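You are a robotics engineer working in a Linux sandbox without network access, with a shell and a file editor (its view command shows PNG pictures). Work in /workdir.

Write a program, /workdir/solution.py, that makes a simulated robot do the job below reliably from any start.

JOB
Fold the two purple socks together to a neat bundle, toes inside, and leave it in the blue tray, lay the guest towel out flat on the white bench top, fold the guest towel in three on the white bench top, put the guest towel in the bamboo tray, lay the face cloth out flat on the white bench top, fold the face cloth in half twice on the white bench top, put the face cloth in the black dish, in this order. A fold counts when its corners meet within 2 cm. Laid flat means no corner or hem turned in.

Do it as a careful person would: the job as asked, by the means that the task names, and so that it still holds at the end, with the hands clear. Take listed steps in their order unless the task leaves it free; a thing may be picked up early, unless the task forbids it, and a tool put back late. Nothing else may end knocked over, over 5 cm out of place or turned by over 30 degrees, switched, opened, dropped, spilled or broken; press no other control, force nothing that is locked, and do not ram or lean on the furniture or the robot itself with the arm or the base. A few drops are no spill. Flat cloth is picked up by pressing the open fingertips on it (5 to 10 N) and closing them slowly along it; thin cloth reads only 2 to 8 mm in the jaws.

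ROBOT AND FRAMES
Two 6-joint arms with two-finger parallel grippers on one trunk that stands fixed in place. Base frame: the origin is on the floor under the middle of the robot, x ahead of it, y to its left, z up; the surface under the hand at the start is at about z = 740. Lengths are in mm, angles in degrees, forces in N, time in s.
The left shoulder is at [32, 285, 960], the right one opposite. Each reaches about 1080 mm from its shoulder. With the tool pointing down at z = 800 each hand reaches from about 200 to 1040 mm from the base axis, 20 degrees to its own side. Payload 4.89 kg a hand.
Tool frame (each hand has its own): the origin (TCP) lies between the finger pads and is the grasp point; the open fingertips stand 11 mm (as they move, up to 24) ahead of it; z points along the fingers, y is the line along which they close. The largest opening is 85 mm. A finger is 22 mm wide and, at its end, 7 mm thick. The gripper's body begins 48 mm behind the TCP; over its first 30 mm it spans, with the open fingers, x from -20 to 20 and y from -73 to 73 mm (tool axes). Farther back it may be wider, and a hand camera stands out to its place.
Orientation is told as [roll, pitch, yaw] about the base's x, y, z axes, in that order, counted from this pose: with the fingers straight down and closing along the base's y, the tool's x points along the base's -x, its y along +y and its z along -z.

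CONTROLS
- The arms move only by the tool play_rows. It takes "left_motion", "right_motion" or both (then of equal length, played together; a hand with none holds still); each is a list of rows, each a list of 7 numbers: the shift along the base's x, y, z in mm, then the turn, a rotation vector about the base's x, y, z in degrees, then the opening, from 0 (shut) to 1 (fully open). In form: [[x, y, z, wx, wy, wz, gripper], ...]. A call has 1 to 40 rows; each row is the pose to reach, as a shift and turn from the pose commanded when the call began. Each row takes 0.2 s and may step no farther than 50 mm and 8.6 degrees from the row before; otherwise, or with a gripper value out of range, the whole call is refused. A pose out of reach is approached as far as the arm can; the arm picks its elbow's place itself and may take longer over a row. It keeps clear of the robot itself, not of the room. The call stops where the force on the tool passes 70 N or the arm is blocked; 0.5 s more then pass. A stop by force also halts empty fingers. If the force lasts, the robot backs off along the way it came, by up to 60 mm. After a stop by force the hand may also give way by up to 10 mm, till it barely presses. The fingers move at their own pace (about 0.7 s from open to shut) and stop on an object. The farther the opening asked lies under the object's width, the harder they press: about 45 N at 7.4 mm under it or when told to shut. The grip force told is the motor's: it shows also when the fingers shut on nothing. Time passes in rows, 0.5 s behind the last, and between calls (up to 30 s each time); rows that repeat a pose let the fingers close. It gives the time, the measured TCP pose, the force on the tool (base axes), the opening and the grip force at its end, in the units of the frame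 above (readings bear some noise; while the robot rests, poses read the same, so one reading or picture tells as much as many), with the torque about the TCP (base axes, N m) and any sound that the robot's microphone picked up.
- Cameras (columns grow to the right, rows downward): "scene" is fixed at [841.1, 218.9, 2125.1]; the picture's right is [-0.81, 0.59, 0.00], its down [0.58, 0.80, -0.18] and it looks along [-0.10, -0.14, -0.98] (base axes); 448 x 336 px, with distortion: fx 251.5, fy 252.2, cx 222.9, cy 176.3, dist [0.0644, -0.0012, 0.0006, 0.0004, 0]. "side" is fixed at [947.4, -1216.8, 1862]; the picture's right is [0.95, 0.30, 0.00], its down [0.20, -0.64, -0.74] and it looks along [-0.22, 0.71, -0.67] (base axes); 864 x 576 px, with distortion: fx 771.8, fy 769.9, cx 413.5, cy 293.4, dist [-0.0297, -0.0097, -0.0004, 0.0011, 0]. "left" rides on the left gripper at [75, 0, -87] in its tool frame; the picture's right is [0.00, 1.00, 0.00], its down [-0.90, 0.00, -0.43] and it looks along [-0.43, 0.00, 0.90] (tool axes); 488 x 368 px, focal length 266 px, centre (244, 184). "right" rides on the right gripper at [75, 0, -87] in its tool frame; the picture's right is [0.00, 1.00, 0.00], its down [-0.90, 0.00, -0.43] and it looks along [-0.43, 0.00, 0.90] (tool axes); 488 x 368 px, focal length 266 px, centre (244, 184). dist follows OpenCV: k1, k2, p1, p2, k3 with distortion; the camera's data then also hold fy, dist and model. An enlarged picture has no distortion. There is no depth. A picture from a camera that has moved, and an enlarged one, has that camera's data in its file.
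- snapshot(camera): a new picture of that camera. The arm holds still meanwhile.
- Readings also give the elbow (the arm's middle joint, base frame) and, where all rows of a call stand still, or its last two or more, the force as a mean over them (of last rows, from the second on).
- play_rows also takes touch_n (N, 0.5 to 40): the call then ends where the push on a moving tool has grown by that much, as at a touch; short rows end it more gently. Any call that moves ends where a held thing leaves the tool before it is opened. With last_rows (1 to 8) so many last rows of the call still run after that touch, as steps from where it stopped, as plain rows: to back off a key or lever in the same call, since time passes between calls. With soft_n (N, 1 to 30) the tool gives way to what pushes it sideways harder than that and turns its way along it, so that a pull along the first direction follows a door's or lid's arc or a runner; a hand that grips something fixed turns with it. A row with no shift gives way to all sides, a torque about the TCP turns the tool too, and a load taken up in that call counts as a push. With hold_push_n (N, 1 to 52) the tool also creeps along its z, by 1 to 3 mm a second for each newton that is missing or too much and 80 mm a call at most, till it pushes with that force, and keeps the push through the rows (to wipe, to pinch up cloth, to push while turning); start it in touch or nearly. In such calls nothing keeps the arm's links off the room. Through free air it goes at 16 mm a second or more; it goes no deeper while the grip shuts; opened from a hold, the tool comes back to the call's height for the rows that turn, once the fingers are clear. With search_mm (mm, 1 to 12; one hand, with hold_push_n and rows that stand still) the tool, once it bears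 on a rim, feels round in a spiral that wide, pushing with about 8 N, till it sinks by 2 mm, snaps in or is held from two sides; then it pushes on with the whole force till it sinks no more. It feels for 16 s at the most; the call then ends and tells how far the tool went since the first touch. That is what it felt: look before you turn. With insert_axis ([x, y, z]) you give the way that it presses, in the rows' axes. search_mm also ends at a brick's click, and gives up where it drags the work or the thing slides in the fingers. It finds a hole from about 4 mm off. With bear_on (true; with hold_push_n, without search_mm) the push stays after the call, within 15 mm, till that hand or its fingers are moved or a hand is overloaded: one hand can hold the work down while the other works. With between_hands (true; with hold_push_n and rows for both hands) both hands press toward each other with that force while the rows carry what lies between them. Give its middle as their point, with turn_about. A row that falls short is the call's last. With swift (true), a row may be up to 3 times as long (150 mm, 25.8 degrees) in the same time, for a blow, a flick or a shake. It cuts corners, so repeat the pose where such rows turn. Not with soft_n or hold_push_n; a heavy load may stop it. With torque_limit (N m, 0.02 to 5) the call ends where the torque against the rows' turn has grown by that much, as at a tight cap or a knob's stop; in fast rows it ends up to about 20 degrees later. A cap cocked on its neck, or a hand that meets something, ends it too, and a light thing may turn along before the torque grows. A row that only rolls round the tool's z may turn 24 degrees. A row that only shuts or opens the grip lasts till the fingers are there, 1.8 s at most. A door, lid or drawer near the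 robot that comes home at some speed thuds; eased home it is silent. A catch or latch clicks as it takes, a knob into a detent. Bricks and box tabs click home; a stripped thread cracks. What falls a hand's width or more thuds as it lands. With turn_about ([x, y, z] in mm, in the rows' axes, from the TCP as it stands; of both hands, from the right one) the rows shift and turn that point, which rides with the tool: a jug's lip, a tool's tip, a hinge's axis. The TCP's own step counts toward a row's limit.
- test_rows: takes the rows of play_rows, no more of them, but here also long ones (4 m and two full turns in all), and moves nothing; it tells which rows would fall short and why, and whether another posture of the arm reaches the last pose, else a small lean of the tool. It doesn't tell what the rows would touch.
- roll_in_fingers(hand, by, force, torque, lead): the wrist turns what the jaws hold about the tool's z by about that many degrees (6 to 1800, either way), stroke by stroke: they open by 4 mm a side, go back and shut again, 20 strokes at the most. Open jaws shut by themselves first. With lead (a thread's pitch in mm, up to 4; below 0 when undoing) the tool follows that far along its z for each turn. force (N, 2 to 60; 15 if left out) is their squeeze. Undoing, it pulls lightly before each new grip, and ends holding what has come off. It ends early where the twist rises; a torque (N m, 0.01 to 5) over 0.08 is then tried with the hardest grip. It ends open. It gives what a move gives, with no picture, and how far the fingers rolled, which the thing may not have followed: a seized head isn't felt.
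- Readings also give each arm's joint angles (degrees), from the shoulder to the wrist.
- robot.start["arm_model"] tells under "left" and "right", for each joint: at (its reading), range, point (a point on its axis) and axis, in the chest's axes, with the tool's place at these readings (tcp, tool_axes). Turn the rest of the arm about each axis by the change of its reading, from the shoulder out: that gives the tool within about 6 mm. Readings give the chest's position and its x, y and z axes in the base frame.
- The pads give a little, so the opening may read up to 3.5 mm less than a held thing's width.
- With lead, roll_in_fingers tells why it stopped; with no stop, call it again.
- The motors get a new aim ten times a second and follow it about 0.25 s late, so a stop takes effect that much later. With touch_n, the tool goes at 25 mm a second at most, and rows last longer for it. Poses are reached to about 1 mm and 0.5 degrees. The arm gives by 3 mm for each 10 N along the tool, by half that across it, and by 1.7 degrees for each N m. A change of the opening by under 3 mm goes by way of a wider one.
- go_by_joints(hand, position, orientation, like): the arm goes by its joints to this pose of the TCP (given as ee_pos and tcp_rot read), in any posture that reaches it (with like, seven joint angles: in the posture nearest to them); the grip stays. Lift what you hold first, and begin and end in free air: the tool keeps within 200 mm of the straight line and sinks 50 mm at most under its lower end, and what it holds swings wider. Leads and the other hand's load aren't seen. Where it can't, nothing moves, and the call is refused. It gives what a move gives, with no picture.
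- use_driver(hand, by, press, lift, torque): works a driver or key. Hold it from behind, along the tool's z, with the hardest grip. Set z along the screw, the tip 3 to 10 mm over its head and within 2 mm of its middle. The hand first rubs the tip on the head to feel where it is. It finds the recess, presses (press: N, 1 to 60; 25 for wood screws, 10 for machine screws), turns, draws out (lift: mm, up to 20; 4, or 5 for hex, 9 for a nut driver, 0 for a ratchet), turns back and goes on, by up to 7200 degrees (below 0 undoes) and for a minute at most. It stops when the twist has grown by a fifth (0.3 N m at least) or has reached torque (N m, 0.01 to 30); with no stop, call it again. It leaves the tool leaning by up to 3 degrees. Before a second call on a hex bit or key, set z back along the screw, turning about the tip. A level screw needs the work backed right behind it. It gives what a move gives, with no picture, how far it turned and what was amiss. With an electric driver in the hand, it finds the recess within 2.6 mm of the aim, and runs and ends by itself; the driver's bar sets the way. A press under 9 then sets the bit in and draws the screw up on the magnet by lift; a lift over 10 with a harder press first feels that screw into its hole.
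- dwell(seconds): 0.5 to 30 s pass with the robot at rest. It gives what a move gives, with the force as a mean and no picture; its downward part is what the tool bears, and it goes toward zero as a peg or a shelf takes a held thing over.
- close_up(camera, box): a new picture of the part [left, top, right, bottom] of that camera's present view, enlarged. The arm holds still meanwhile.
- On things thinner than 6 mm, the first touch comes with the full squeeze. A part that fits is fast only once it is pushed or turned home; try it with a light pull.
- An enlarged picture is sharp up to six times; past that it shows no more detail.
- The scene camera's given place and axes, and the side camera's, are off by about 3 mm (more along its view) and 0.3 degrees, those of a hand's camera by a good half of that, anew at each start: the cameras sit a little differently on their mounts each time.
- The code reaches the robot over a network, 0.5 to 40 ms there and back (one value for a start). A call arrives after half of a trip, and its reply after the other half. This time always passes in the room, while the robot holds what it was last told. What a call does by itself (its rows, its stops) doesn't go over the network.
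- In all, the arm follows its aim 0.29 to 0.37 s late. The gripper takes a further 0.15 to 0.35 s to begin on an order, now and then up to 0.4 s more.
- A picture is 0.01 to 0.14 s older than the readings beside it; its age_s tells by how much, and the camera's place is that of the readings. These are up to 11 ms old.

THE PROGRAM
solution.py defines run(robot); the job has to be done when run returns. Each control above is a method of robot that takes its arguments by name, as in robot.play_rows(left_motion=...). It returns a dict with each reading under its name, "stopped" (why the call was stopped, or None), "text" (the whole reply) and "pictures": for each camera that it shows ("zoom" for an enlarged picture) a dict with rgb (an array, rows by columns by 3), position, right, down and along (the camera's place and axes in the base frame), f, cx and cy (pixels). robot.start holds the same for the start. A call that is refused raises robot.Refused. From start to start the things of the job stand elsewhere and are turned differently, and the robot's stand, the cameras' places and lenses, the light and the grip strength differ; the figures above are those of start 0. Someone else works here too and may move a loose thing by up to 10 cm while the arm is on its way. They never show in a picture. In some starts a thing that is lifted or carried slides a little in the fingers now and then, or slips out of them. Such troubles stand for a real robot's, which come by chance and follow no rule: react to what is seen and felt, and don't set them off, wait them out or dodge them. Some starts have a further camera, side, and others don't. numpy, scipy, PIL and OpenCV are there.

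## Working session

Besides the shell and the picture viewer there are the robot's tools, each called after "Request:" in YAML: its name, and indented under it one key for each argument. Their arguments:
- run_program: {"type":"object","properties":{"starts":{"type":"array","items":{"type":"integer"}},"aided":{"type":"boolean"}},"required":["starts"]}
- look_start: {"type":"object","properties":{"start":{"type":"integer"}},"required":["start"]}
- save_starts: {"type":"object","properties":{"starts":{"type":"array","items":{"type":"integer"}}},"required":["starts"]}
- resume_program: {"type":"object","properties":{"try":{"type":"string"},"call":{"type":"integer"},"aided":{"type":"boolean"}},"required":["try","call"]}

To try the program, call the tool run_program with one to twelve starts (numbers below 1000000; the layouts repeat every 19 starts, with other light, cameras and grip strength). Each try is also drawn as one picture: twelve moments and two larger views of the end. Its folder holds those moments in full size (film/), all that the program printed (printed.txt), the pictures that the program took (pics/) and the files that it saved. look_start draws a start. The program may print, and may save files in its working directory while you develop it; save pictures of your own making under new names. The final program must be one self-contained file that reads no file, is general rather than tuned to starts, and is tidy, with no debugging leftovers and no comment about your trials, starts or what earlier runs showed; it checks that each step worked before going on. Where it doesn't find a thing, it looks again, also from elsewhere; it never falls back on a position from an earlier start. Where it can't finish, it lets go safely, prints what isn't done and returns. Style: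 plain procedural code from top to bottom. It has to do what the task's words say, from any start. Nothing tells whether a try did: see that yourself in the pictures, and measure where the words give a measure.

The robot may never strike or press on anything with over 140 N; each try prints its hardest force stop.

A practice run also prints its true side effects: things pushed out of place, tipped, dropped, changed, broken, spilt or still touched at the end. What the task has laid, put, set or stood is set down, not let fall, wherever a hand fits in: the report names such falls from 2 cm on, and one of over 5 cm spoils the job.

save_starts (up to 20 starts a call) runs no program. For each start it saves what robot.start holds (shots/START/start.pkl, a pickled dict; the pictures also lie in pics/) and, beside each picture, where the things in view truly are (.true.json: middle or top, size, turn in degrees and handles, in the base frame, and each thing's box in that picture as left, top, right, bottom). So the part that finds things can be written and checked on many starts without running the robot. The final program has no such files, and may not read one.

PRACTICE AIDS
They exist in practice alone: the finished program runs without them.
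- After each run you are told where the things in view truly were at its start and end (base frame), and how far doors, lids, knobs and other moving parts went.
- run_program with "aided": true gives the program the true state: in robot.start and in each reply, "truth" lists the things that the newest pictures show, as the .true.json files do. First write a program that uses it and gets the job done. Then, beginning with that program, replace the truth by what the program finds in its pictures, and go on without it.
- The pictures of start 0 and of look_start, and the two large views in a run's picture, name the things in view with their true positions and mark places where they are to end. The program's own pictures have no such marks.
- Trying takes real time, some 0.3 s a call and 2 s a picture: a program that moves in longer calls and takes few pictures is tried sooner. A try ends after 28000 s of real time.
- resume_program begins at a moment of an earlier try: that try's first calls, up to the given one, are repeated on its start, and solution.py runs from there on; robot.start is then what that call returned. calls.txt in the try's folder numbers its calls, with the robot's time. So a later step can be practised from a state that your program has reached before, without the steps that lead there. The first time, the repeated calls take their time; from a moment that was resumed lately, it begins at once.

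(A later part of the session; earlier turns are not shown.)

```bash
cd /workdir && cat src/grip.py src/flat.py
```

```text
# ---------------------------------------------------------------- gripping cloth

def nearest_yaw(inward, near):
    """The yaw next to a given one at which the jaws close along a direction."""
    return near + wrap(heading(inward) + 90 - near, 180)


def edge_grip(edge, inward, near, layers=1, opening=36):
    """A pinch at an edge or corner: the inner finger holds the cloth down, the outer one dips and scoops it up."""
    return {'at': edge + inward * (opening / 2 - 2), 'inward': inward, 'yaw': nearest_yaw(inward, near), 'opening': opening,
            'bite': opening - 4, 'height': 3 * layers, 'tilt': 180 / opening * layers ** 0.5, 'lean': np.zeros(2)}


def top_grip(xy, inward, near, opening):
    """A pinch from above, into a heap or bundle. Next to the wall the hand leans, so that the arm stays off it."""
    lean = vec(0, 24 * (xy[1] > 400))
    inward = vec(1, 0) if lean.any() else inward
    return {'at': xy, 'inward': inward, 'yaw': nearest_yaw(inward, -90 if lean.any() else near), 'opening': opening,
            'height': 60, 'tilt': 0, 'lean': lean}


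def grip_pose(hand, grip, height):
    """The pose for a pinch; where the arm has to lean, it keeps both fingertips level if it can."""
    outward = unit(grip['at'] - S['shoulder'][hand][:2])
    across = perp(grip['inward'])
    way = across * np.sign(across @ outward) if abs(across @ outward) > 0.4 else outward
    for angle in range(50):
        lean = way * angle + grip['inward'] * grip['tilt'] + grip['lean']
        pose = tip_pose(grip['at'], S['top'] + height, grip['yaw'], lean, grip['opening'])
        if arm_plane(hand, raised(pose, -5))[1] < 808:
            break
    return pose


def has_room(hand, grip):
    """Whether a pinch is within reach, on the bench, and keeps the fingers and their links off every rim."""
    if not on_free_bench(grip['at'], 0) or norm(grip['at'] - S['shoulder'][hand][:2]) > 1005:
        return False
    pose, back = grip_pose(hand, grip, 0), np.arange(0, 121, 4)
    half_x, half_y = np.interp(back, (36, 60, 90, 115), (12, 20, 22, 42)), np.interp(back, (36, 47, 60), (9, 25, 32)) + pose[6] / 2
    hull = np.vstack([np.stack([x * half_x, y * half_y, tip_length(pose[6]) - back], 1) for x in (-1, 0, 1) for y in (-1, 0, 1)])
    hull = pose[:3] + hull @ axes(pose).T
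    return all(np.all(rim_gap(hull[hull[:, 2] < S['top'] + size[2] + 3, :2], name) > 4) for name, size in BOXES.items())


def corner_grip(hand, corner, near=None):
    """A pinch at a corner, turned as far as it takes to clear the rims; None if there is no room for one."""
    near = -60 * SIDE[hand] if near is None else SIDE[hand] * np.clip(SIDE[hand] * near, -105, 55)
    grips = (edge_grip(corner['at'], toward(heading(corner['inward']) + turn), near) for turn in (0, 18, -18, 35, -35))
    return next((grip for grip in grips if has_room(hand, grip)), None)


def touch(hand, depth, push=3):
    """Lower the hand till it bears on something."""
    return not play({hand: [raised(here(hand), -depth)]}, step=6, touch_n=push)


def pinch(grips, press=2.3, push=3):
    """Press the open fingertips on the cloth and close them slowly along it."""
    poses = {hand: grip_pose(hand, grip, grip['height'] + 7) for hand, grip in grips.items()}
    ways = {hand: [rest_pose(hand)] * 2 for hand in HANDS if S['opening'][hand] > 0}
    ways.update({hand: [in_reach(hand, raised(pose, 90), 803), pose] for hand, pose in poses.items()})
    check(play(ways), 'the arm was stopped')
    ways = {}
    for hand, grip in grips.items():
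        check(touch(hand, grip['height'] + 15, push), 'the fingers felt nothing')
        now, tip = here(hand), tip_of(hand)
        grip['felt'] = tip[2] + 0.3 * force(hand)[2] - S['top']
        log('touch', hand, tip, force(hand)[2], 'felt', grip['felt'], 'lean', now[4:6])  #D
        check(grip['felt'] < grip['height'] + 14, 'the hand came down on something else')
        z = tip[2] - press + 0.3 * (force(hand)[2] - 2)
        ways[hand] = []
        for k, part in enumerate((0, 0.25, 0.5, 0.75, 1, 1, 1)):
            shift = grip['opening'] * min(part, 0.88) / 2 if grip['tilt'] else 0
            ways[hand].append(tip_pose(tip[:2] + grip['inward'] * shift, z + 0.01 * k + shift * abs(axes(now)[2, 1]),
                                       now[3], now[4:6], grip['opening'] * (1 - part)))
    play(ways)
    if any(S['reply'][hand + '_grasp_force'] < 18 for hand in grips):
        keep(S['robot'].dwell(seconds=0.6))
    for h in grips: log('PINCH', h, 'f', force(h)[2], 'w', width(h), S['reply'][h + '_grasp_force'])  #D
    if not all(holds(hand) and width(hand) < 26 for hand in grips):
        outward = {hand: -grip['inward'] * 20 * bool(grip['tilt']) for hand, grip in grips.items()}
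        let_go(outward, max(grip['opening'] for grip in grips.values()))
        raise Retry('the fingers did not get the cloth')


def let_go(outward, opening=28, rise=1):
    """Open the hands and draw them off over the ends that they held, which lays those out."""
    ways = {}
    for hand, way in outward.items():
        now, tip = here(hand), tip_of(hand)
        opened = tip_pose(tip[:2], tip[2] + max(0, 0.3 * force(hand)[2]) + 1, now[3], now[4:6], opening)
        away = in_reach(hand, opened + vec(way, rise, 0, 0, 0, 0), 808)
        ways[hand] = [opened, raised(opened, 0.1), raised(opened, 0.2), away, in_reach(hand, raised(away, 70), 803)]
    play(ways, step=[48, 48, 48, 16, 40])


def put_down():
    """Lower whatever the hands still hold onto the free bench, let go, and lift them clear."""
    for hand in sorted(HANDS, key=holds):
        if holds(hand):
            tip, yaw = tip_of(hand), here(hand)[3]
            xy = np.clip(tip[:2], [S['front'] + 130, S['gap'][0] + 130], [860, S['gap'][1] - 130])
            height = max(tip[2] - S['top'], 100)
            play({hand: [tip_at(hand, tip[:2], height, yaw, here(hand)[4:6]), tip_at(hand, xy, height, yaw), tip_at(hand, xy, 40, yaw)]}, 40)
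            let_go({hand: np.zeros(2)}, 60)
        pose = here(hand)
        pose[2], pose[6] = max(pose[2], S['top'] + 180), 85
        play({hand: [in_reach(hand, pose), rest_pose(hand)]})


def times_tried(points, within=25):
    return sum(np.linalg.norm(points - tried, axis=-1) < within for tried in S['tried'][-4:])


def take_heap(kind, mask, hand=None):
    """Pinch a crumpled thing near its edge, clear of the rims and of the other cloth; the hand that holds it."""
    others = np.any([colour_mask(S['view'], other, 0.45) for other in SIZES if other != kind], 0)
    rims = np.any([filled(rim_of(name)) ^ filled(rim_of(name, -3)) for name in BOXES], 0)
    depth, free, wall = (cv2.distanceTransform(part.astype(np.uint8), cv2.DIST_L2, 5) for part in (mask, ~others, ~rims))
    score = np.minimum(depth, 22) - 0.3 * np.maximum(0, depth - 26) - 0.5 * np.maximum(0, 55 - free) - 0.5 * np.maximum(0, 75 - wall)
    score -= 12 * cv2.GaussianBlur(mask.astype(np.float32), (0, 0), 40)
    points = points_of(mask)
    xy = points[np.argmax(score[mask] - 15 * times_tried(points) - 0.1 * np.maximum(0, points[:, 0] - 950))]
    S['tried'].append(xy)
    hand = hand or hand_for(xy)
    grip = top_grip(xy, perp(unit(points.mean(0) - xy + 0.01)), -20 * SIDE[hand], 36)
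    go_alone(hand, grip_pose(hand, grip, 150))
    pinch({hand: grip}, 1.5, 2)
    return hand


def lift(hand, height):
    """A pose above the hand's place, drawn in from the wall and the cabinet."""
    return tip_at(hand, np.minimum(tip_of(hand)[:2], [840, 380]), height, here(hand)[3])


def fold(grips, targets, under, pull=0, release=28, back=22):
    """Pinch edges and lay them over; targets maps each hand to where its edge ends and the way it then points."""
    pinch(grips)
    ways = {}
    for hand, grip in grips.items():
        edge, outward = targets[hand]
        start, end = tip_of(hand)[:2], edge - outward * grip['bite']
        turn = wrap(heading(outward) - heading(grip['inward']))
        ways[hand] = [tip_at(hand, start, grip['felt'] + 6, grip['yaw'])]
        if pull:
            start = start - grip['inward'] * pull
            ways[hand].append(tip_at(hand, start, grip['felt'] + 12, grip['yaw']))
        rise = 0.4 * norm(end - start) + grip['height']
        arc = (0.08, 0.35 * rise + 10), (0.3, 0.85 * rise + 8), (0.5, rise + 8), (0.75, 0.8 * rise + 10), (0.93, 0.3 * rise + under + 8), (1, under + 5)
        ways[hand] += [tip_at(hand, start + (end - start) * part, height, grip['yaw'] + turn * part, -outward * back * part) for part, height in arc]
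    carry(ways, 26)
    log('laid', [tip_of(h) for h in grips], [force(h) for h in grips])  #D
    let_go({hand: targets[hand][1] * 38 for hand in grips}, release)


def share_in(mask, name, margin=0):
    """The share of a mask that lies within a tray's rim."""
    return float(np.mean(filled(rim_of(name, margin))[mask]))


# ---------------------------------------------------------------- laying a cloth out flat

def draw_out(hand, kind, short):
    """Lift the cloth till it hangs free, then draw its lower part along the bench; that part's mask and the hand's height."""
    side, front, y, other = SIDE[hand], S['front'], S['middle'][1], OTHER[hand]
    high = norm(SIZES[kind]) * (0.8 if short else 0.985)
    low = max(high - 370, 80)
    lean = vec(10, -side * 25)
    start, end = vec(front + 80, y - side * 140), vec(front + 320, y + side * 205)
    carry({hand: [lift(hand, 0.75 * high), tip_at(hand, start, high, 0, lean), tip_at(hand, start, high + 1, 0, lean)],
           other: [rest_pose(other)] * 3})
    carry({hand: [tip_at(hand, start + (end - start) * 0.12, high, 0, lean), tip_at(hand, start + (end - start) * 0.9, low + 15, 0, lean),
                  tip_at(hand, end, low, 0, lean)],
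           other: [rest_pose(other), rest_pose(other), look_pose(other, vec(front + 190, y - side * 30), 330)]}, [20, 34, 48])
    mask = mask_of(see(other, vec(front + 190, y - side * 10), 200, 3, 'tip'), kind)
    check(mask is not None, 'the cloth is not on the bench')
    return mask, low


def hand_over(hand):
    """The other hand has taken the cloth: this one lets go."""
    shift = vec(-30, -60 * SIDE[hand])
    poses = {h: tip_at(h, tip_of(h)[:2] + shift, 100, here(h)[3], here(h)[4:6]) for h in HANDS}
    carry({h: [poses[h]] for h in HANDS})
    let_go({hand: np.zeros(2)}, 70)
    return OTHER[hand]


def next_corner(corners, held):
    """Among the corners of the trailed face cloth, one whose hem runs straight to the hand; or None."""
    fitting = [c for c in corners if 250 < c['length'] < 310 and c['angle'] < 100 and c['flaw'] < 2.8
               and 0.3 < c['inward'] @ unit(held - c['at']) < 0.95]
    return min(fitting, key=lambda c: c['flaw'], default=None)


def take_two_corners(hand, kind, short):
    """Pass the cloth from hand to hand by its lowest corner till it hangs its full length, then get both ends of a short hem."""
    diagonal = norm(SIZES[kind])
    for passes in range(8):
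        mask, height = draw_out(hand, kind, short)
        held, other = tip_of(hand)[:2], OTHER[hand]
        corners = [dict(c, length=norm(c['at'] - held) + height - 20) for c in corners_of(mask)
                   if norm(c['at'] - held) > 95 and corner_grip(other, c)]
        check(corners, 'no corner shows')
        length = max(c['length'] for c in corners)
        log('length', length)  #D
        if length > diagonal - 36 - 4 * max(0, passes - 2):
            break
        tip = max((c for c in corners if c['length'] > length - 110), key=lambda c: c['length'] - 25 * c['flaw'])
        pinch({other: corner_grip(other, tip)})
        hand, short = hand_over(hand), False
    else:
        raise Retry('no corner came to hand')
    tip = max((c for c in corners if c['length'] > length - 45), key=lambda c: c['length'] - 8 * c['flaw'])
    span = min(tip['length'], diagonal) - 72
    if kind == 'cloth':
        corner = next_corner(corners, held)
        if corner:
            log('NEXT', corner)  #D
            return pinch({other: corner_grip(other, corner, -90 * SIDE[other])})
        # Held off its corner, a square hangs with one of the two free corners below the other.
        line = outline(mask)
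        index = min(((tip['index'] + k) % len(line) for k in (-75, 75)), key=lambda i: line[i][0] - SIDE[other] * line[i][1])
        tip, span = {'at': line[index], 'inward': inward_at(line, index, 20)}, span - 45
    grip = corner_grip(other, tip)
    check(grip, 'no room for the hand')
    pinch({other: grip})
    spread(kind, span)
    take_neighbour(hand, kind)


def stretch(most):
    """Pull the hands apart till the cloth between them is taut; the distance between the grips."""
    ways = {hand: [here(hand) + vec(0, SIDE[hand] * most / 2, 0, 0, 0, 0, 0)] for hand in HANDS}
    taut = not play(ways, step=4, touch_n=2)
    span = norm(tip_of('left') - tip_of('right'))
    log('stretch', taut, span, force('left'), force('right'), width('left'), width('right'))  #D
    check(all(holds(hand) for hand in HANDS), 'the cloth slipped')
    return span


def hold_apart(x, span, height, yaw, back=0, stretch=800):
    """Poses of both hands, either side of the middle of the free bench."""
    return {hand: tip_at(hand, vec(x, S['middle'][1] + SIDE[hand] * span / 2), height, yaw * SIDE[hand], (-back, -15 * SIDE[hand]), 0, stretch)
            for hand in HANDS}


def carry_apart(poses, step=40):
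    carry({hand: [pose[hand] for pose in poses] for hand in HANDS}, step)


def spread(kind, span):
    """The hands hold opposite corners: let the other two hang, and trail them on the bench."""
    front, drop = S['front'], 0.8 * SIZES[kind][0]
    carry({hand: [tip_at(hand, tip_of(hand)[:2], max(tip_of(hand)[2] - S['top'], 150), here(hand)[3], here(hand)[4:6]),
                  hold_apart(front + 60, span, drop + 60, 0)[hand]] for hand in HANDS})
    log('spread', span, force('left'), force('right'))  #D
    low = 95 if span > np.ptp(S['gap']) - 60 else 50
    carry_apart([hold_apart(front + x, span, height, 0) for x, height in ((60, drop + 30), (190, drop - 70), (310, low))], 32)


def corners_near(hand, kind, xy, radius):
    """Look round a point with the free hand; the corners there that it can pinch."""
    play({hand: [look_pose(hand, xy + [0, SIDE[hand] * 30], 300)]})
    mask = mask_of(see(hand, xy, radius, 3, 'apex'), kind)
    check(mask is not None, 'the cloth is not on the bench')
    return [corner for corner in corners_of(mask) if corner_grip(hand, corner)]


def take_neighbour(keeper, kind):
    """One hand keeps its corner of the spread cloth, the other takes the next corner along the short hem."""
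    hand, held = OTHER[keeper], tip_of(keeper)[:2]
    spot = vec(held[0] - 20, S['middle'][1] + SIDE[hand] * 130)
    carry({hand: [tip_at(hand, spot, 90, 0), tip_at(hand, spot, 25, 0)]})
    let_go({hand: np.zeros(2)}, 50)
    corners = [c for c in corners_near(hand, kind, held + [-150, SIDE[hand] * 170], 190)
               if 110 < norm(c['at'] - held) < SIZES[kind][0] + 5 and c['at'][0] < held[0] - 50]
    log('apex', held, corners)  #D
    check(corners, 'the next corner does not show')
    corner = min(corners, key=lambda c: c['at'][0] + 8 * c['flaw'])
    pinch({hand: corner_grip(hand, corner, -90 * SIDE[hand])})


def lay_down(kind):
    """The hands hold the ends of a short hem: let the cloth hang, then draw it onto the bench."""
    wide, long = SIZES[kind]
    front, length = S['front'], long - 24
    span = min(norm(tip_of('left') - tip_of('right')), 200)
    yaw = 140 if kind == 'towel' else -45
    carry({hand: [tip_at(hand, tip_of(hand)[:2] - [15, 0], 130, here(hand)[3], (0, -15 * SIDE[hand])),
                  hold_apart(front + 90, span, long + 15, yaw)[hand]] for hand in HANDS})
    span = stretch(wide - span) - 6
    end = front + length + (32 if kind == 'towel' else 58)
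    way = [(front - 35, length + 40, 0), (front - 35, length - 50, 0), (front + 60, length - 100, 0), (end - 110, 55, 10), (end - 25, 18, 20), (end, 6, 20)]
    carry_apart([hold_apart(x, span, height, yaw, back, 803) for x, height, back in way], [36, 30, 30, 36, 26, 14])
    log('laid', tip_of('left'), tip_of('right'), here('left'), force('left'), force('right'))  #D
    let_go({hand: unit([1, SIDE[hand]]) * 38 for hand in HANDS})


def flat_corners(mask, kind):
    """The four corners of a cloth that lies flat, square and clear on the free bench, or None."""
    corners = sorted(corners_of(mask), key=lambda c: c['flaw'])[:4]
    if len(corners) < 4 or corners[3]['flaw'] > 2:
        return None
    ring = np.array([c['at'] for c in sorted(corners, key=lambda c: c['index'])])
    box = in_order(ring)
    wide, long = SIZES[kind]
    log('quad', box, np.linalg.norm(ring - np.roll(ring, 1, 0), axis=1), 100 * mask.sum() / wide / long, 100 * np.sum(filled(ring) ^ mask) / mask.sum(), corners[3]['flaw'])  #D
    whole = mask.sum() > 0.96 * wide * long and np.sum(filled(ring) ^ mask) < 0.05 * mask.sum()
    sides = min(map(norm, box[1] - box[0])) > long - 13 and min(map(norm, box[:, 1] - box[:, 0])) > wide - 13
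    square = abs(heading(np.mean(box[1] - box[0], 0))) < 10 and box[0, :, 0].max() < S['front'] + 125
    return box if whole and sides and square and all(on_free_bench(corner, 42) for corner in ring) else None


def hem_grip(hand, corner, toward_other, kind):
    """A pinch at the end of a hem that will not be twisted when the hem is held taut."""
    turn = wrap(heading(toward_other) + 90 * SIDE[hand])
    return corner_grip(hand, corner, turn + SIDE[hand] * (90 if kind == 'towel' else -90))


def best_hem(mask, kind):
    """The handiest of the short hems that lie straight, as the corner for each hand; or None."""
    line, wide = outline(mask), SIZES[kind][0]
    corners = [c for c in corners_of(mask) if c['flaw'] < 2.2]
    hems = []
    for a in corners:
        for b in corners:
            length, run = norm(a['at'] - b['at']), (b['index'] - a['index']) % len(line)
            if wide - 30 < length < wide + 20 and run < 1.06 * length:
                hems += [dict(zip(HANDS, ends)) for ends in ((a, b), (b, a)) if ends[0]['at'][1] - ends[1]['at'][1] > -70
                         and all(corner_grip(hand, corner) for hand, corner in zip(HANDS, ends))]

    def cost(hem):
        apart = hem['left']['at'][1] - hem['right']['at'][1]
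        return sum(c['flaw'] + norm(c['at'] - S['shoulder'][hand][:2]) / 300 for hand, c in hem.items()) - apart / 60 + 3 * (apart < 130)

    return min(hems, key=cost, default=None)


def take_hem(hem, kind):
    """Pinch both corners of a hem. If it runs away from the robot, its near end is first swung aside."""
    log('HEM', hem)  #D
    grips = {hand: hem_grip(hand, hem[hand], hem[OTHER[hand]]['at'] - hem[hand]['at'], kind) for hand in HANDS}
    if hem['left']['at'][1] - hem['right']['at'][1] > 130:
        return pinch(grips)
    first, second = sorted(HANDS, key=lambda hand: hem[hand]['at'][0])
    far, side = hem[second]['at'], SIDE[first]
    pinch({first: grips[first]})
    start, aside = tip_of(first)[:2], far + [-80, side * 185]
    aside = vec(min(aside[0], 880), np.clip(aside[1], S['gap'][0] - 40, S['gap'][1] + 40))
    yaw = grips[first]['yaw'] + wrap(heading(far - aside) - heading(far - start))
    yaw = side * np.clip(side * yaw, -170, 135)
    carry({first: [tip_at(first, start + unit(far - start) * 50, 90, grips[first]['yaw']), tip_at(first, aside, 90, yaw, (0, -20 * side))]}, 30)
    corners = [c for c in corners_near(second, kind, far, 130) if norm(c['at'] - far) < 70]
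    log('second', far, corners)  #D
    check(corners, 'the next corner does not show')
    corner = min(corners, key=lambda c: norm(c['at'] - far) + 5 * c['flaw'])
    pinch({second: hem_grip(second, corner, aside - corner['at'], kind)})


def take_corner(mask, kind):
    """Pinch the clearest corner, else a fold; the hand that holds it."""
    corners = [c for c in corners_of(mask) if c['at'][0] < 935 and corner_grip(hand_for(c['at']), c)]
    if not corners:
        return take_heap(kind, mask)
    corner = min(corners, key=lambda c: c['flaw'] + 3 * times_tried(c['at']))
    S['tried'].append(corner['at'])
    log('corner', corner)  #D
    hand = hand_for(corner['at'])
    pinch({hand: corner_grip(hand, corner)})
    return hand


def put_back(mask):
    """Return the face cloth to the basket, if it has come out with the towel."""
    hand = take_heap('cloth', mask, 'right')
    spot = np.minimum(S['basket']['middle'], 860)
    carry({hand: [lift(hand, 380), tip_at(hand, spot, 380, 0), tip_at(hand, spot, 50, 0)]})
    let_go({hand: np.zeros(2)}, 60)


def lay_flat(kind):
    """Open a cloth out and lay it on the free bench, as often as it takes; its corners."""
    while time_left():
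        mask = look(kind)
        stray = mask_of(S['view'], 'cloth') if kind == 'towel' else None
        if stray is not None:
            put_back(stray)
            continue
        hem = None
        if mask is not None:
            corners = flat_corners(mask, kind)
            if corners is not None:
                log('FLAT')  #D
                S['hem passes'] = 0
                return corners
            if S['hem passes'] < 4 and mask.sum() > 0.4 * np.prod(SIZES[kind]):
                hem = best_hem(mask, kind)
        S['hem passes'] = S['hem passes'] + 1 if hem else 0
        if hem:
            take_hem(hem, kind)
        elif mask is None:
            take_two_corners(take_heap(kind, search(kind)), kind, True)
        else:
            take_two_corners(take_corner(mask, kind), kind, False)
        lay_down(kind)
    raise Retry('it does not lie flat')
```

```bash
cd /workdir && cat src/socks.py; cat m3.py m4.py m5.py m2.py lg.sh sm.sh vs.py mont.py
```

```text
# ---------------------------------------------------------------- the socks

def find_sock(mask, other=None):
    if other:
        mask = mask * np.where(filled(placed(SOCK, other)), 0.3, 1)
    return fit_shape(mask, SOCK, np.arange(0, 360, 4), (1, -1))


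def beyond(sock):
    """How far each place of the map is from a flat sock."""
    return cv2.distanceTransform((~filled(placed(SOCK, sock))).astype(np.uint8), cv2.DIST_L2, 5)


def way_of(fit, direction):
    return placed(direction, fit) - fit['middle']


def reach_of(mask, origin, direction):
    """How far a mask goes on from a point in one direction."""
    points = points_of(mask) - origin
    run = points[np.abs(points @ perp(direction)) < 16] @ direction
    return np.percentile(run, 99) if len(run) else 0


def end_grip(mask, end, direction):
    """A pinch at the toes or the cuffs, turned as far as it takes to clear the rims, and that turn."""
    centre = end - direction * 38
    for turn in (0, 15, -15, 30, -30, 45, -45, 60, -60):
        outward = toward(heading(direction) + turn)
        edge = centre + outward * reach_of(mask, centre, outward)
        grip = dict(edge_grip(edge, -outward, turn - 25 * SIDE[hand_for(end)], 2), edge=edge)
        if has_room(hand_for(end), grip):
            return grip, abs(turn)
    return None, 180


def sock_grips(sock):
    """Pinches at the inner edge of both ends of a flat sock."""
    ends = sorted((((-150, -77), (0, 1)), ((157, -78), unit([0.3, 1]))), key=lambda end: -placed(end[0], sock)[1])
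    return {hand: dict(edge_grip(placed(end, sock), way_of(sock, way), -90 * SIDE[hand]), end=end, way=way)
            for hand, (end, way) in zip(HANDS, ends)}


def effort(upper, lower):
    """How awkward it is to lift one sock and to fold the other: next to 0 if the hands stand upright and clear of the rims."""
    lifting = max(norm(grip_pose(hand, grip, 0)[4:6] - grip['inward'] * grip['tilt']) + 30 * (not has_room(hand, grip))
                  for hand, grip in sock_grips(upper).items())
    flat = beyond(lower) < 8
    cramped = sum(end_grip(flat, placed(end, lower), way_of(lower, way))[1] for end, way in ((TOE, FOOT), (CUFF, LEG)))
    return max(lifting, 2) + cramped / 8 + max(0, placed(HEEL, lower)[0] - 920) / 6 - upper['middle'][0] / 1000


def stack_socks(upper, lower):
    """Lift one sock by its ends, stand its heel on the other one's and tip it over."""
    grips = sock_grips(upper)
    pinch(grips)
    across, back = way_of(lower, [0, 1]), way_of(upper, [0, 1])
    flipped = upper['mirror'] != lower['mirror']
    ways = {}
    for hand, grip in grips.items():
        inward = way_of(lower, grip['way'])
        yaw = grip['yaw'] + wrap(heading(-inward if flipped else inward) - heading(grip['inward']))
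        depth = 158 - grip['bite']
        heel = placed(grip['end'], lower) + inward * (grip['bite'] - 2) + across * (depth + 12 * flipped)
        first = tip_of(hand)[:2]
        ways[hand] = [tip_at(hand, first + back * 0.5 * depth, 0.8 * depth, grip['yaw']),
                      tip_at(hand, first + back * 0.6 * depth, depth + 45, grip['yaw']),
                      tip_at(hand, heel + across * 10, depth + 45, yaw)]
        ways[hand] += [tip_at(hand, heel - across * depth * np.sin(angle), 8 + depth * np.cos(angle) - 14 * np.sin(2 * angle), yaw)
                       for angle in np.radians([0, 15, 35, 60, 88])]
    try:
        carry(ways, [36, 36, 36, 16, 16, 24, 24, 24])
    except Retry:
        holding = [hand for hand in HANDS if holds(hand)]
        check(len(holding) == 1, 'the sock slipped or the arms were stopped')
        return trail_sock(holding[0], lower)
    let_go({hand: -across * 38 for hand in HANDS}, 34)


def trail_sock(hand, lower):
    """Let a sock hang from the hand and lay it along the other one, ending on the hand's own side."""
    far, near = sorted(placed([TOE, CUFF], lower), key=lambda end: SIDE[hand] * end[1])
    heel, yaw, lean = placed((-5, 65), lower), nearest_yaw(near - far, -25 * SIDE[hand]), vec(0, -15 * SIDE[hand])
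    path = [(far + (heel - far) * part, height, lean) for part, height in ((0.05, 400), (0.05, 401), (0.25, 335), (1, 185))]
    path.append((near + unit(heel - near) * 25, 14, 0 * lean))
    way = [lift(hand, 400)] + [tip_at(hand, xy, height, yaw, tilt) for xy, height, tilt in path]
    carry({hand: way, OTHER[hand]: [rest_pose(OTHER[hand])] * len(way)}, [44, 24, 20, 14, 20, 20])
    let_go({hand: unit(near - heel) * 20}, 34, 20)


def take_sock(part):
    """Pinch a sock that does not lie flat at one of its ends, else at a fold; the hand that holds it."""
    points = points_of(part)
    for hand in sorted(HANDS, key=lambda hand: times_tried(points[np.argmax(SIDE[hand] * points[:, 1])], 60)):
        run = SIDE[hand] * points[:, 1]
        end, back = (points[run > run.max() - by].mean(0) for by in (8, 70))
        grip = corner_grip(hand, {'at': end, 'inward': unit(back - end)})
        if grip:
            S['tried'].append(end)
            pinch({hand: dict(grip, height=10)})
            return hand
    return take_heap('sock', part)


def pair_socks():
    """Get one sock onto the other; their mask and how they lie."""
    for _ in range(8):
        mask = look('sock', tag='socks')
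        check(mask is not None, 'the socks are not on the bench')
        first = find_sock(mask)
        second = find_sock(mask, first)
        outside = beyond(first)
        log('socks', first, second, mask.sum(), outside[mask].max(), np.sum(mask & (outside > 6)))  #D
        check(first['share'] > 0.85, 'neither sock lies flat')
        if outside[mask].max() < 70 and np.sum(mask & (outside > 6)) < 9000:
            return mask, first
        if second['share'] > 0.85 and np.mean(outside[filled(placed(SOCK, second))] > 0) > 0.85:
            log('effort', effort(first, second), effort(second, first))  #D
            stack_socks(*min((first, second), (second, first), key=lambda socks: effort(*socks)))
        else:
            trail_sock(take_sock((blobs(mask & (outside > 6), 1500) or [mask])[0]), first)
    raise Retry('the socks do not lie on each other')


def pull_socks(mask, way):
    """Draw the socks a little along the bench by their leading end."""
    middle = points_of(mask).mean(0)
    end = middle + way * reach_of(mask, middle, way)
    hand, grip = hand_for(end), end_grip(mask, end, way)[0]
    check(grip, 'the socks lie against a rim')
    pinch({hand: grip})
    start = tip_of(hand)[:2]
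    carry({hand: [tip_at(hand, start + way * by, grip['felt'] + 7, grip['yaw']) for by in (0, 45)]}, 16)
    let_go({hand: way * 38 * on_free_bench(start + way * 83, 50)}, 34)


def fold_socks_at(mask, pair, limb, length, under, most_turn):
    """Fold the feet or the legs over toward the other end, this far from the heel; the mask after that."""
    direction, landing = way_of(pair, limb), way_of(pair, [-np.sign(limb[0]), 0])
    mirror = np.outer(landing, direction) - np.outer(perp(landing), perp(direction))
    for _ in range(6):
        crease = placed(HEEL, pair) + direction * length
        flap = reach_of(mask, crease - direction * 30, direction) - 30
        check(flap > -25, 'the socks have moved')
        if flap < 45:
            return mask
        hand, before = hand_for(crease + direction * flap), points_of(mask).mean(0)
        grip, turn = end_grip(mask, crease + direction * flap, direction)
        log('fold', hand, crease + direction * flap, flap, 'turn', turn)  #D
        try:
            if turn > most_turn:
                pull_socks(mask, landing)
            else:
                edge = crease + mirror @ (grip['edge'] - crease) - landing * 0.6 * under
                fold({hand: grip}, {hand: (edge, mirror @ -grip['inward'])}, under, release=40)
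        except Retry as trouble:
            log('RETRY', trouble)  #D
            put_down()
        mask = look('sock', hand, tag='sfold')
        check(mask is not None, 'the socks are not on the bench')
        if turn > most_turn:
            pair['middle'] = pair['middle'] + points_of(mask).mean(0) - before
    raise Retry('the socks do not stay folded')


def bundle_socks():
    """Fold the toes onto the heels, then the legs over them; the bundle's mask and the way it runs."""
    mask, pair = pair_socks()
    mask = fold_socks_at(mask, pair, FOOT, 74, 16, 60)
    return fold_socks_at(mask, pair, LEG, 68, 28, S['most']), way_of(pair, [1, 0])


def check_bundle(mask):
    log('bundle', size_of(box_of(mask)), mask.sum())  #D
    check(size_of(box_of(mask)).max() < 200 and mask.sum() < 25000, 'the bundle has come apart')


def stow_socks(mask, along):
    """Carry the bundle by its middle into the blue tray; where it slips or lands amiss, take it up again."""
    for _ in range(4):
        check_bundle(mask)
        survey(['left'])
        middle, tray = points_of(mask).mean(0), S['blue tray']
        grip = dict(top_grip(middle, perp(along), -80, 68), height=40)
        goal, yaw, lean = tray['middle'] - [0, 8], tray['turn'] - 90, (0, 22)
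        try:
            go_alone('left', grip_pose('left', grip, 150))
            pinch({'left': grip}, press=4, push=6)
            carry({'left': [tip_at('left', middle, 125, grip['yaw'], grip['lean']), tip_at('left', goal, 125, yaw, lean),
                            tip_at('left', goal, 45, yaw, lean)]}, [30, 36, 20])
            touch('left', 40, 2)
            log('in tray', tip_of('left'), force('left'))  #D
            let_go({'left': np.zeros(2)}, 80)
            mask = look_over('sock', tray['middle'], vec(130, 130), 25, 'tray')
        except Retry as trouble:
            log('RETRY', trouble)  #D
            put_down()
            mask = look_over('sock', points_of(search('sock')).mean(0), vec(150, 150), 20)
        log('share', share_in(mask, 'blue tray') * 100)  #D
        if share_in(mask, 'blue tray') > 0.93:
            return check_bundle(mask)
    raise Retry('the socks are not in the blue tray')


def gather_socks():
    """Bring any sock that has left the free bench back onto it."""
    for _ in range(3):
        mask = search('sock')
        if not strayed(mask):
            return
        hand = take_heap('sock', mask)
        carry({hand: [lift(hand, 300)]})
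        put_down()


from vs import *; from mont import mont
from m2 import crop
import sys
run=sys.argv[1];ss=sys.argv[2:];ims=[];lab=[]
for i in range(0,len(ss),5):
  for tag,h in (('fold2',10),('tray',15)):
    for s in ss[i:i+5]:
        ims.append(crop(files(run,s,tag)[-1],'cloth',90,h,3));lab.append(f'{s} '+open(f'runs/{run}_start{s}/log.txt').readline()[7:36])
mont(ims,'v/a.png',5,400,lab)
from vs import *; from mont import mont
import sys
run=sys.argv[1];ss=sys.argv[2:];ims=[];lab=[]
def br(f):
    m=cv2.imread(f).astype(float)[::-1,::-1];return np.ascontiguousarray(np.clip((m/np.percentile(m,95))**0.7*255,0,255).astype(np.uint8)[60:290])
for s in ss:
  for tag in ('bend','tend'):
        ims.append(br(files(run,s,tag)[-1]));lab.append(f'{s} {tag}')
mont(ims,'v/a.png',4,488,lab)
ims=[];lab=[]
for i in range(0,len(ss),6):
  for tag,h,n in (('fold1',6,0),('fold2',10,0),('tray',15,1)):
    for s in (ss[i:i+6]+ss[:6])[:6]:
        fs=[f for f in files(run,s,tag) if g['blobs'](g['colour_mask'](g['top_view'](pic(f),h),'towel'),25000)]
        f=fs[-1] if tag!='tray' else fs[0]
        for f in fs[::-1]:
            v=g['top_view'](pic(f),h);b=g['blobs'](g['colour_mask'](v,'towel'),25000)[0]
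            if tag=='tray' or abs(np.argwhere(b).mean(0)[1]-650)<100:break
        if tag=='tray':
            f=fs[0] if len(fs)==1 else max(fs,key=lambda f:g['colour_mask'](g['top_view'](pic(f),h),'towel').sum());v=g['top_view'](pic(f),h);b=g['blobs'](g['colour_mask'](v,'towel'),25000)[0]
        c=np.argwhere(b).mean(0).astype(int);r=165;v=np.pad(v,((r,r),(r,r),(0,0)))[c[0]:c[0]+2*r,c[1]:c[1]+2*r]
        v=np.ascontiguousarray(np.clip(v**0.7*270,0,255).astype(np.uint8)[...,::-1]);cv2.line(v,(10,30),(30,30),(0,0,255),2)
        ims.append(v if tag=='fold1' else v);lab.append(f'{s} {tag}')
mont(ims,'v/b.png',6,330,lab)
from vs import *; from mont import mont
import sys
run=sys.argv[1];ss=sys.argv[2:];ims=[];lab=[]
def tow(f,h):
    v=g['top_view'](pic(f),h);b=g['blobs'](g['colour_mask'](v,'towel'),30000)
    if not b:return None
    c=np.argwhere(b[0]).mean(0).astype(int);R,C=105,180;v=np.pad(v,((R,R),(C,C),(0,0)))[c[0]:c[0]+2*R,c[1]:c[1]+2*C]
    v=np.clip(v/np.percentile(v[60:150,100:260,1],60)*170,0,255).astype(np.uint8)[...,::-1];v=cv2.resize(v,None,fx=2,fy=2,interpolation=cv2.INTER_CUBIC);cv2.line(v,(10,40),(10,80),(0,0,255),3)
    return v,c
for s in ss:
    last=None
    for f in files(run,s,'fold2|tray'):
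        t='tray' in f;r=tow(f,17 if t else 10)
        if r is None:continue
        if not t and abs(r[1][1]-650)<100:last=r[0]
        elif t and last is not None:ims+=[last,r[0]];lab+=[s,s+' tray'];last=None
mont(ims,'v/a.png',6,330,lab)
from vs import *; from mont import mont
import sys
def crop(f,kind,r,h,k=2):
    p=pic(f);v=g['top_view'](p,h);b=g['blobs'](g['colour_mask'](v,kind),1500)
    c=np.argwhere(b[0]).mean(0).astype(int)
    v=np.pad(v,((r,r),(r,r),(0,0)))
    v=np.clip(v[c[0]:c[0]+2*r,c[1]:c[1]+2*r]*(255 if kind=='cloth' else 330),0,255).astype(np.uint8)[...,::-1]
    v=cv2.resize(v,None,fx=k,fy=k,interpolation=cv2.INTER_CUBIC)
    cv2.line(v,(10,30),(10+20*k,30),(0,0,255),2)
    return v
if __name__=='__main__':
    run=sys.argv[1];ss=sys.argv[2:]
    A=[];B=[];C=[];D=[]
    for s in ss:
        A.append(crop(files(run,s,'sfold')[-1],'sock',105,15));B.append(crop(files(run,s,'tray')[0],'sock',105,25))
    ims=[];lab=[]
    for i in range(0,len(ss),6):
        ims+=A[i:i+6]+B[i:i+6];lab+=ss[i:i+6]*2
    mont(ims,'v/a.png',6,300,lab)
    ims=[];lab=[]
    for s in ss:
        C.append(crop(files(run,s,'fold2')[-1],'cloth',95,10));D.append(crop(files(run,s,'tray')[-1],'cloth',95,15))
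    for i in range(0,len(ss),6):
        ims+=C[i:i+6]+D[i:i+6];lab+=[s+' '+open(f'runs/{run}_start{s}/log.txt').readline()[7:16] for s in ss[i:i+6]]*2
    mont(ims,'v/b.png',6,300,lab)
#!/bin/bash
# lg.sh run 'sed range' starts...
r=$1; rng=$2; shift; shift
for s in "$@"; do echo "== $s $(head -1 runs/${r}_start$s/log.txt | cut -c7-)"; tail -n +2 runs/${r}_start$s/log.txt | sed -n "$rng" | grep -vE "touch|tray \{|dish \{|basket \{|front |laid|apex|spread" | sed -E 's/s\/[0-9]+:/:/; s/PINCH (l|r)[a-z]+ f [-0-9.]+ w ([0-9.]+).*/\1\2/; s/, inward: \[[^]]*\]//g; s/, index: [0-9]+//g; s/(stretch \w+ [0-9.]+).*\] /\1 /; s/the cloth slipped or.*/SLIP/; s/the fingers shut on nothing/EMPTY/; s/([0-9]{2,})\.[0-9]\b/\1/g; s/\.0\b//g; s/, /,/g; s/(middle|turn|mirror|share|at|flaw|length): //g' | cut -c1-150 | tr '\n' '|' | cut -c1-${W:-1500}; echo; done
#!/bin/bash
for d in runs/$1_start*; do echo "== ${d##*start} $(head -1 $d/log.txt | cut -c7- | grep '^{')"; grep -E "STEP|RETRY|FLAT|DROP|BOX|share [0-9]" $d/log.txt | sed -E 's/s\/[0-9]+:/:/; s/STEP the (\w+).*/STEP \1/; s/RETRY //; s/.*BOX (\w+) .*\]\]\] \[(\[.*\])\] [0-9.]+ (T|F).*/\1\2\3/; s/.* share ([0-9]+)\.[0-9]( [0-9]+)?.*/sh\1\2/; s/\.[0-9]//g; s/, /,/g; s/the cloth slipped or.*/SLIP/' | cut -c1-50 | tr '\n' '|' | cut -c1-1200; echo; done
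from lab import *
import sys,re
g=src('core','see')
def tv(f,x=(560,1120),y=(-260,280),h=3):
    p=pic(f);return show(g['top_view'](p,h),x,y)
def auto(f,kind,r=230):
    p=pic(f);v=g['top_view'](p,3);b=g['blobs'](g['colour_mask'](v,kind),1500)
    c=np.clip(np.argwhere(b[0]).mean(0) if b else [300,650],r,[800-r,1350-r]).astype(int)
    return np.ascontiguousarray(np.clip(v[c[0]-r:c[0]+r,c[1]-r:c[1]+r]*215,0,255).astype(np.uint8)[...,::-1])
def files(run,s,tags):
    return [f for f in sorted(glob.glob(f'/workdir/runs/{run}_start{s}/k*.png')) if re.fullmatch(tags,f[:-4].split('_')[-1])]
import sys,cv2,numpy as np
def mont(files,out,cols=4,w=None,labels=None):
    ims=[cv2.imread(f) if isinstance(f,str) else f for f in files]
    if w is None: w=ims[0].shape[1]
    h=int(ims[0].shape[0]*w/ims[0].shape[1])
    o=[]
    for i,m in enumerate(ims):
        m=cv2.resize(m,(w,h),interpolation=cv2.INTER_AREA if m.shape[1]>w else cv2.INTER_CUBIC)
        t=labels[i] if labels else (files[i].split('/')[-1][:-4] if isinstance(files[i],str) else str(i))
        cv2.putText(m,t,(3,14),0,0.45,(0,0,0),3);cv2.putText(m,t,(3,14),0,0.45,(255,255,255),1)
        o.append(m)
    while len(o)%cols:o.append(np.zeros_like(o[0]))
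    cv2.imwrite(out,np.vstack([np.hstack(o[i:i+cols]) for i in range(0,len(o),cols)]))
if __name__=='__main__':
    mont(sys.argv[4:],sys.argv[1],int(sys.argv[2]),int(sys.argv[3]))
```

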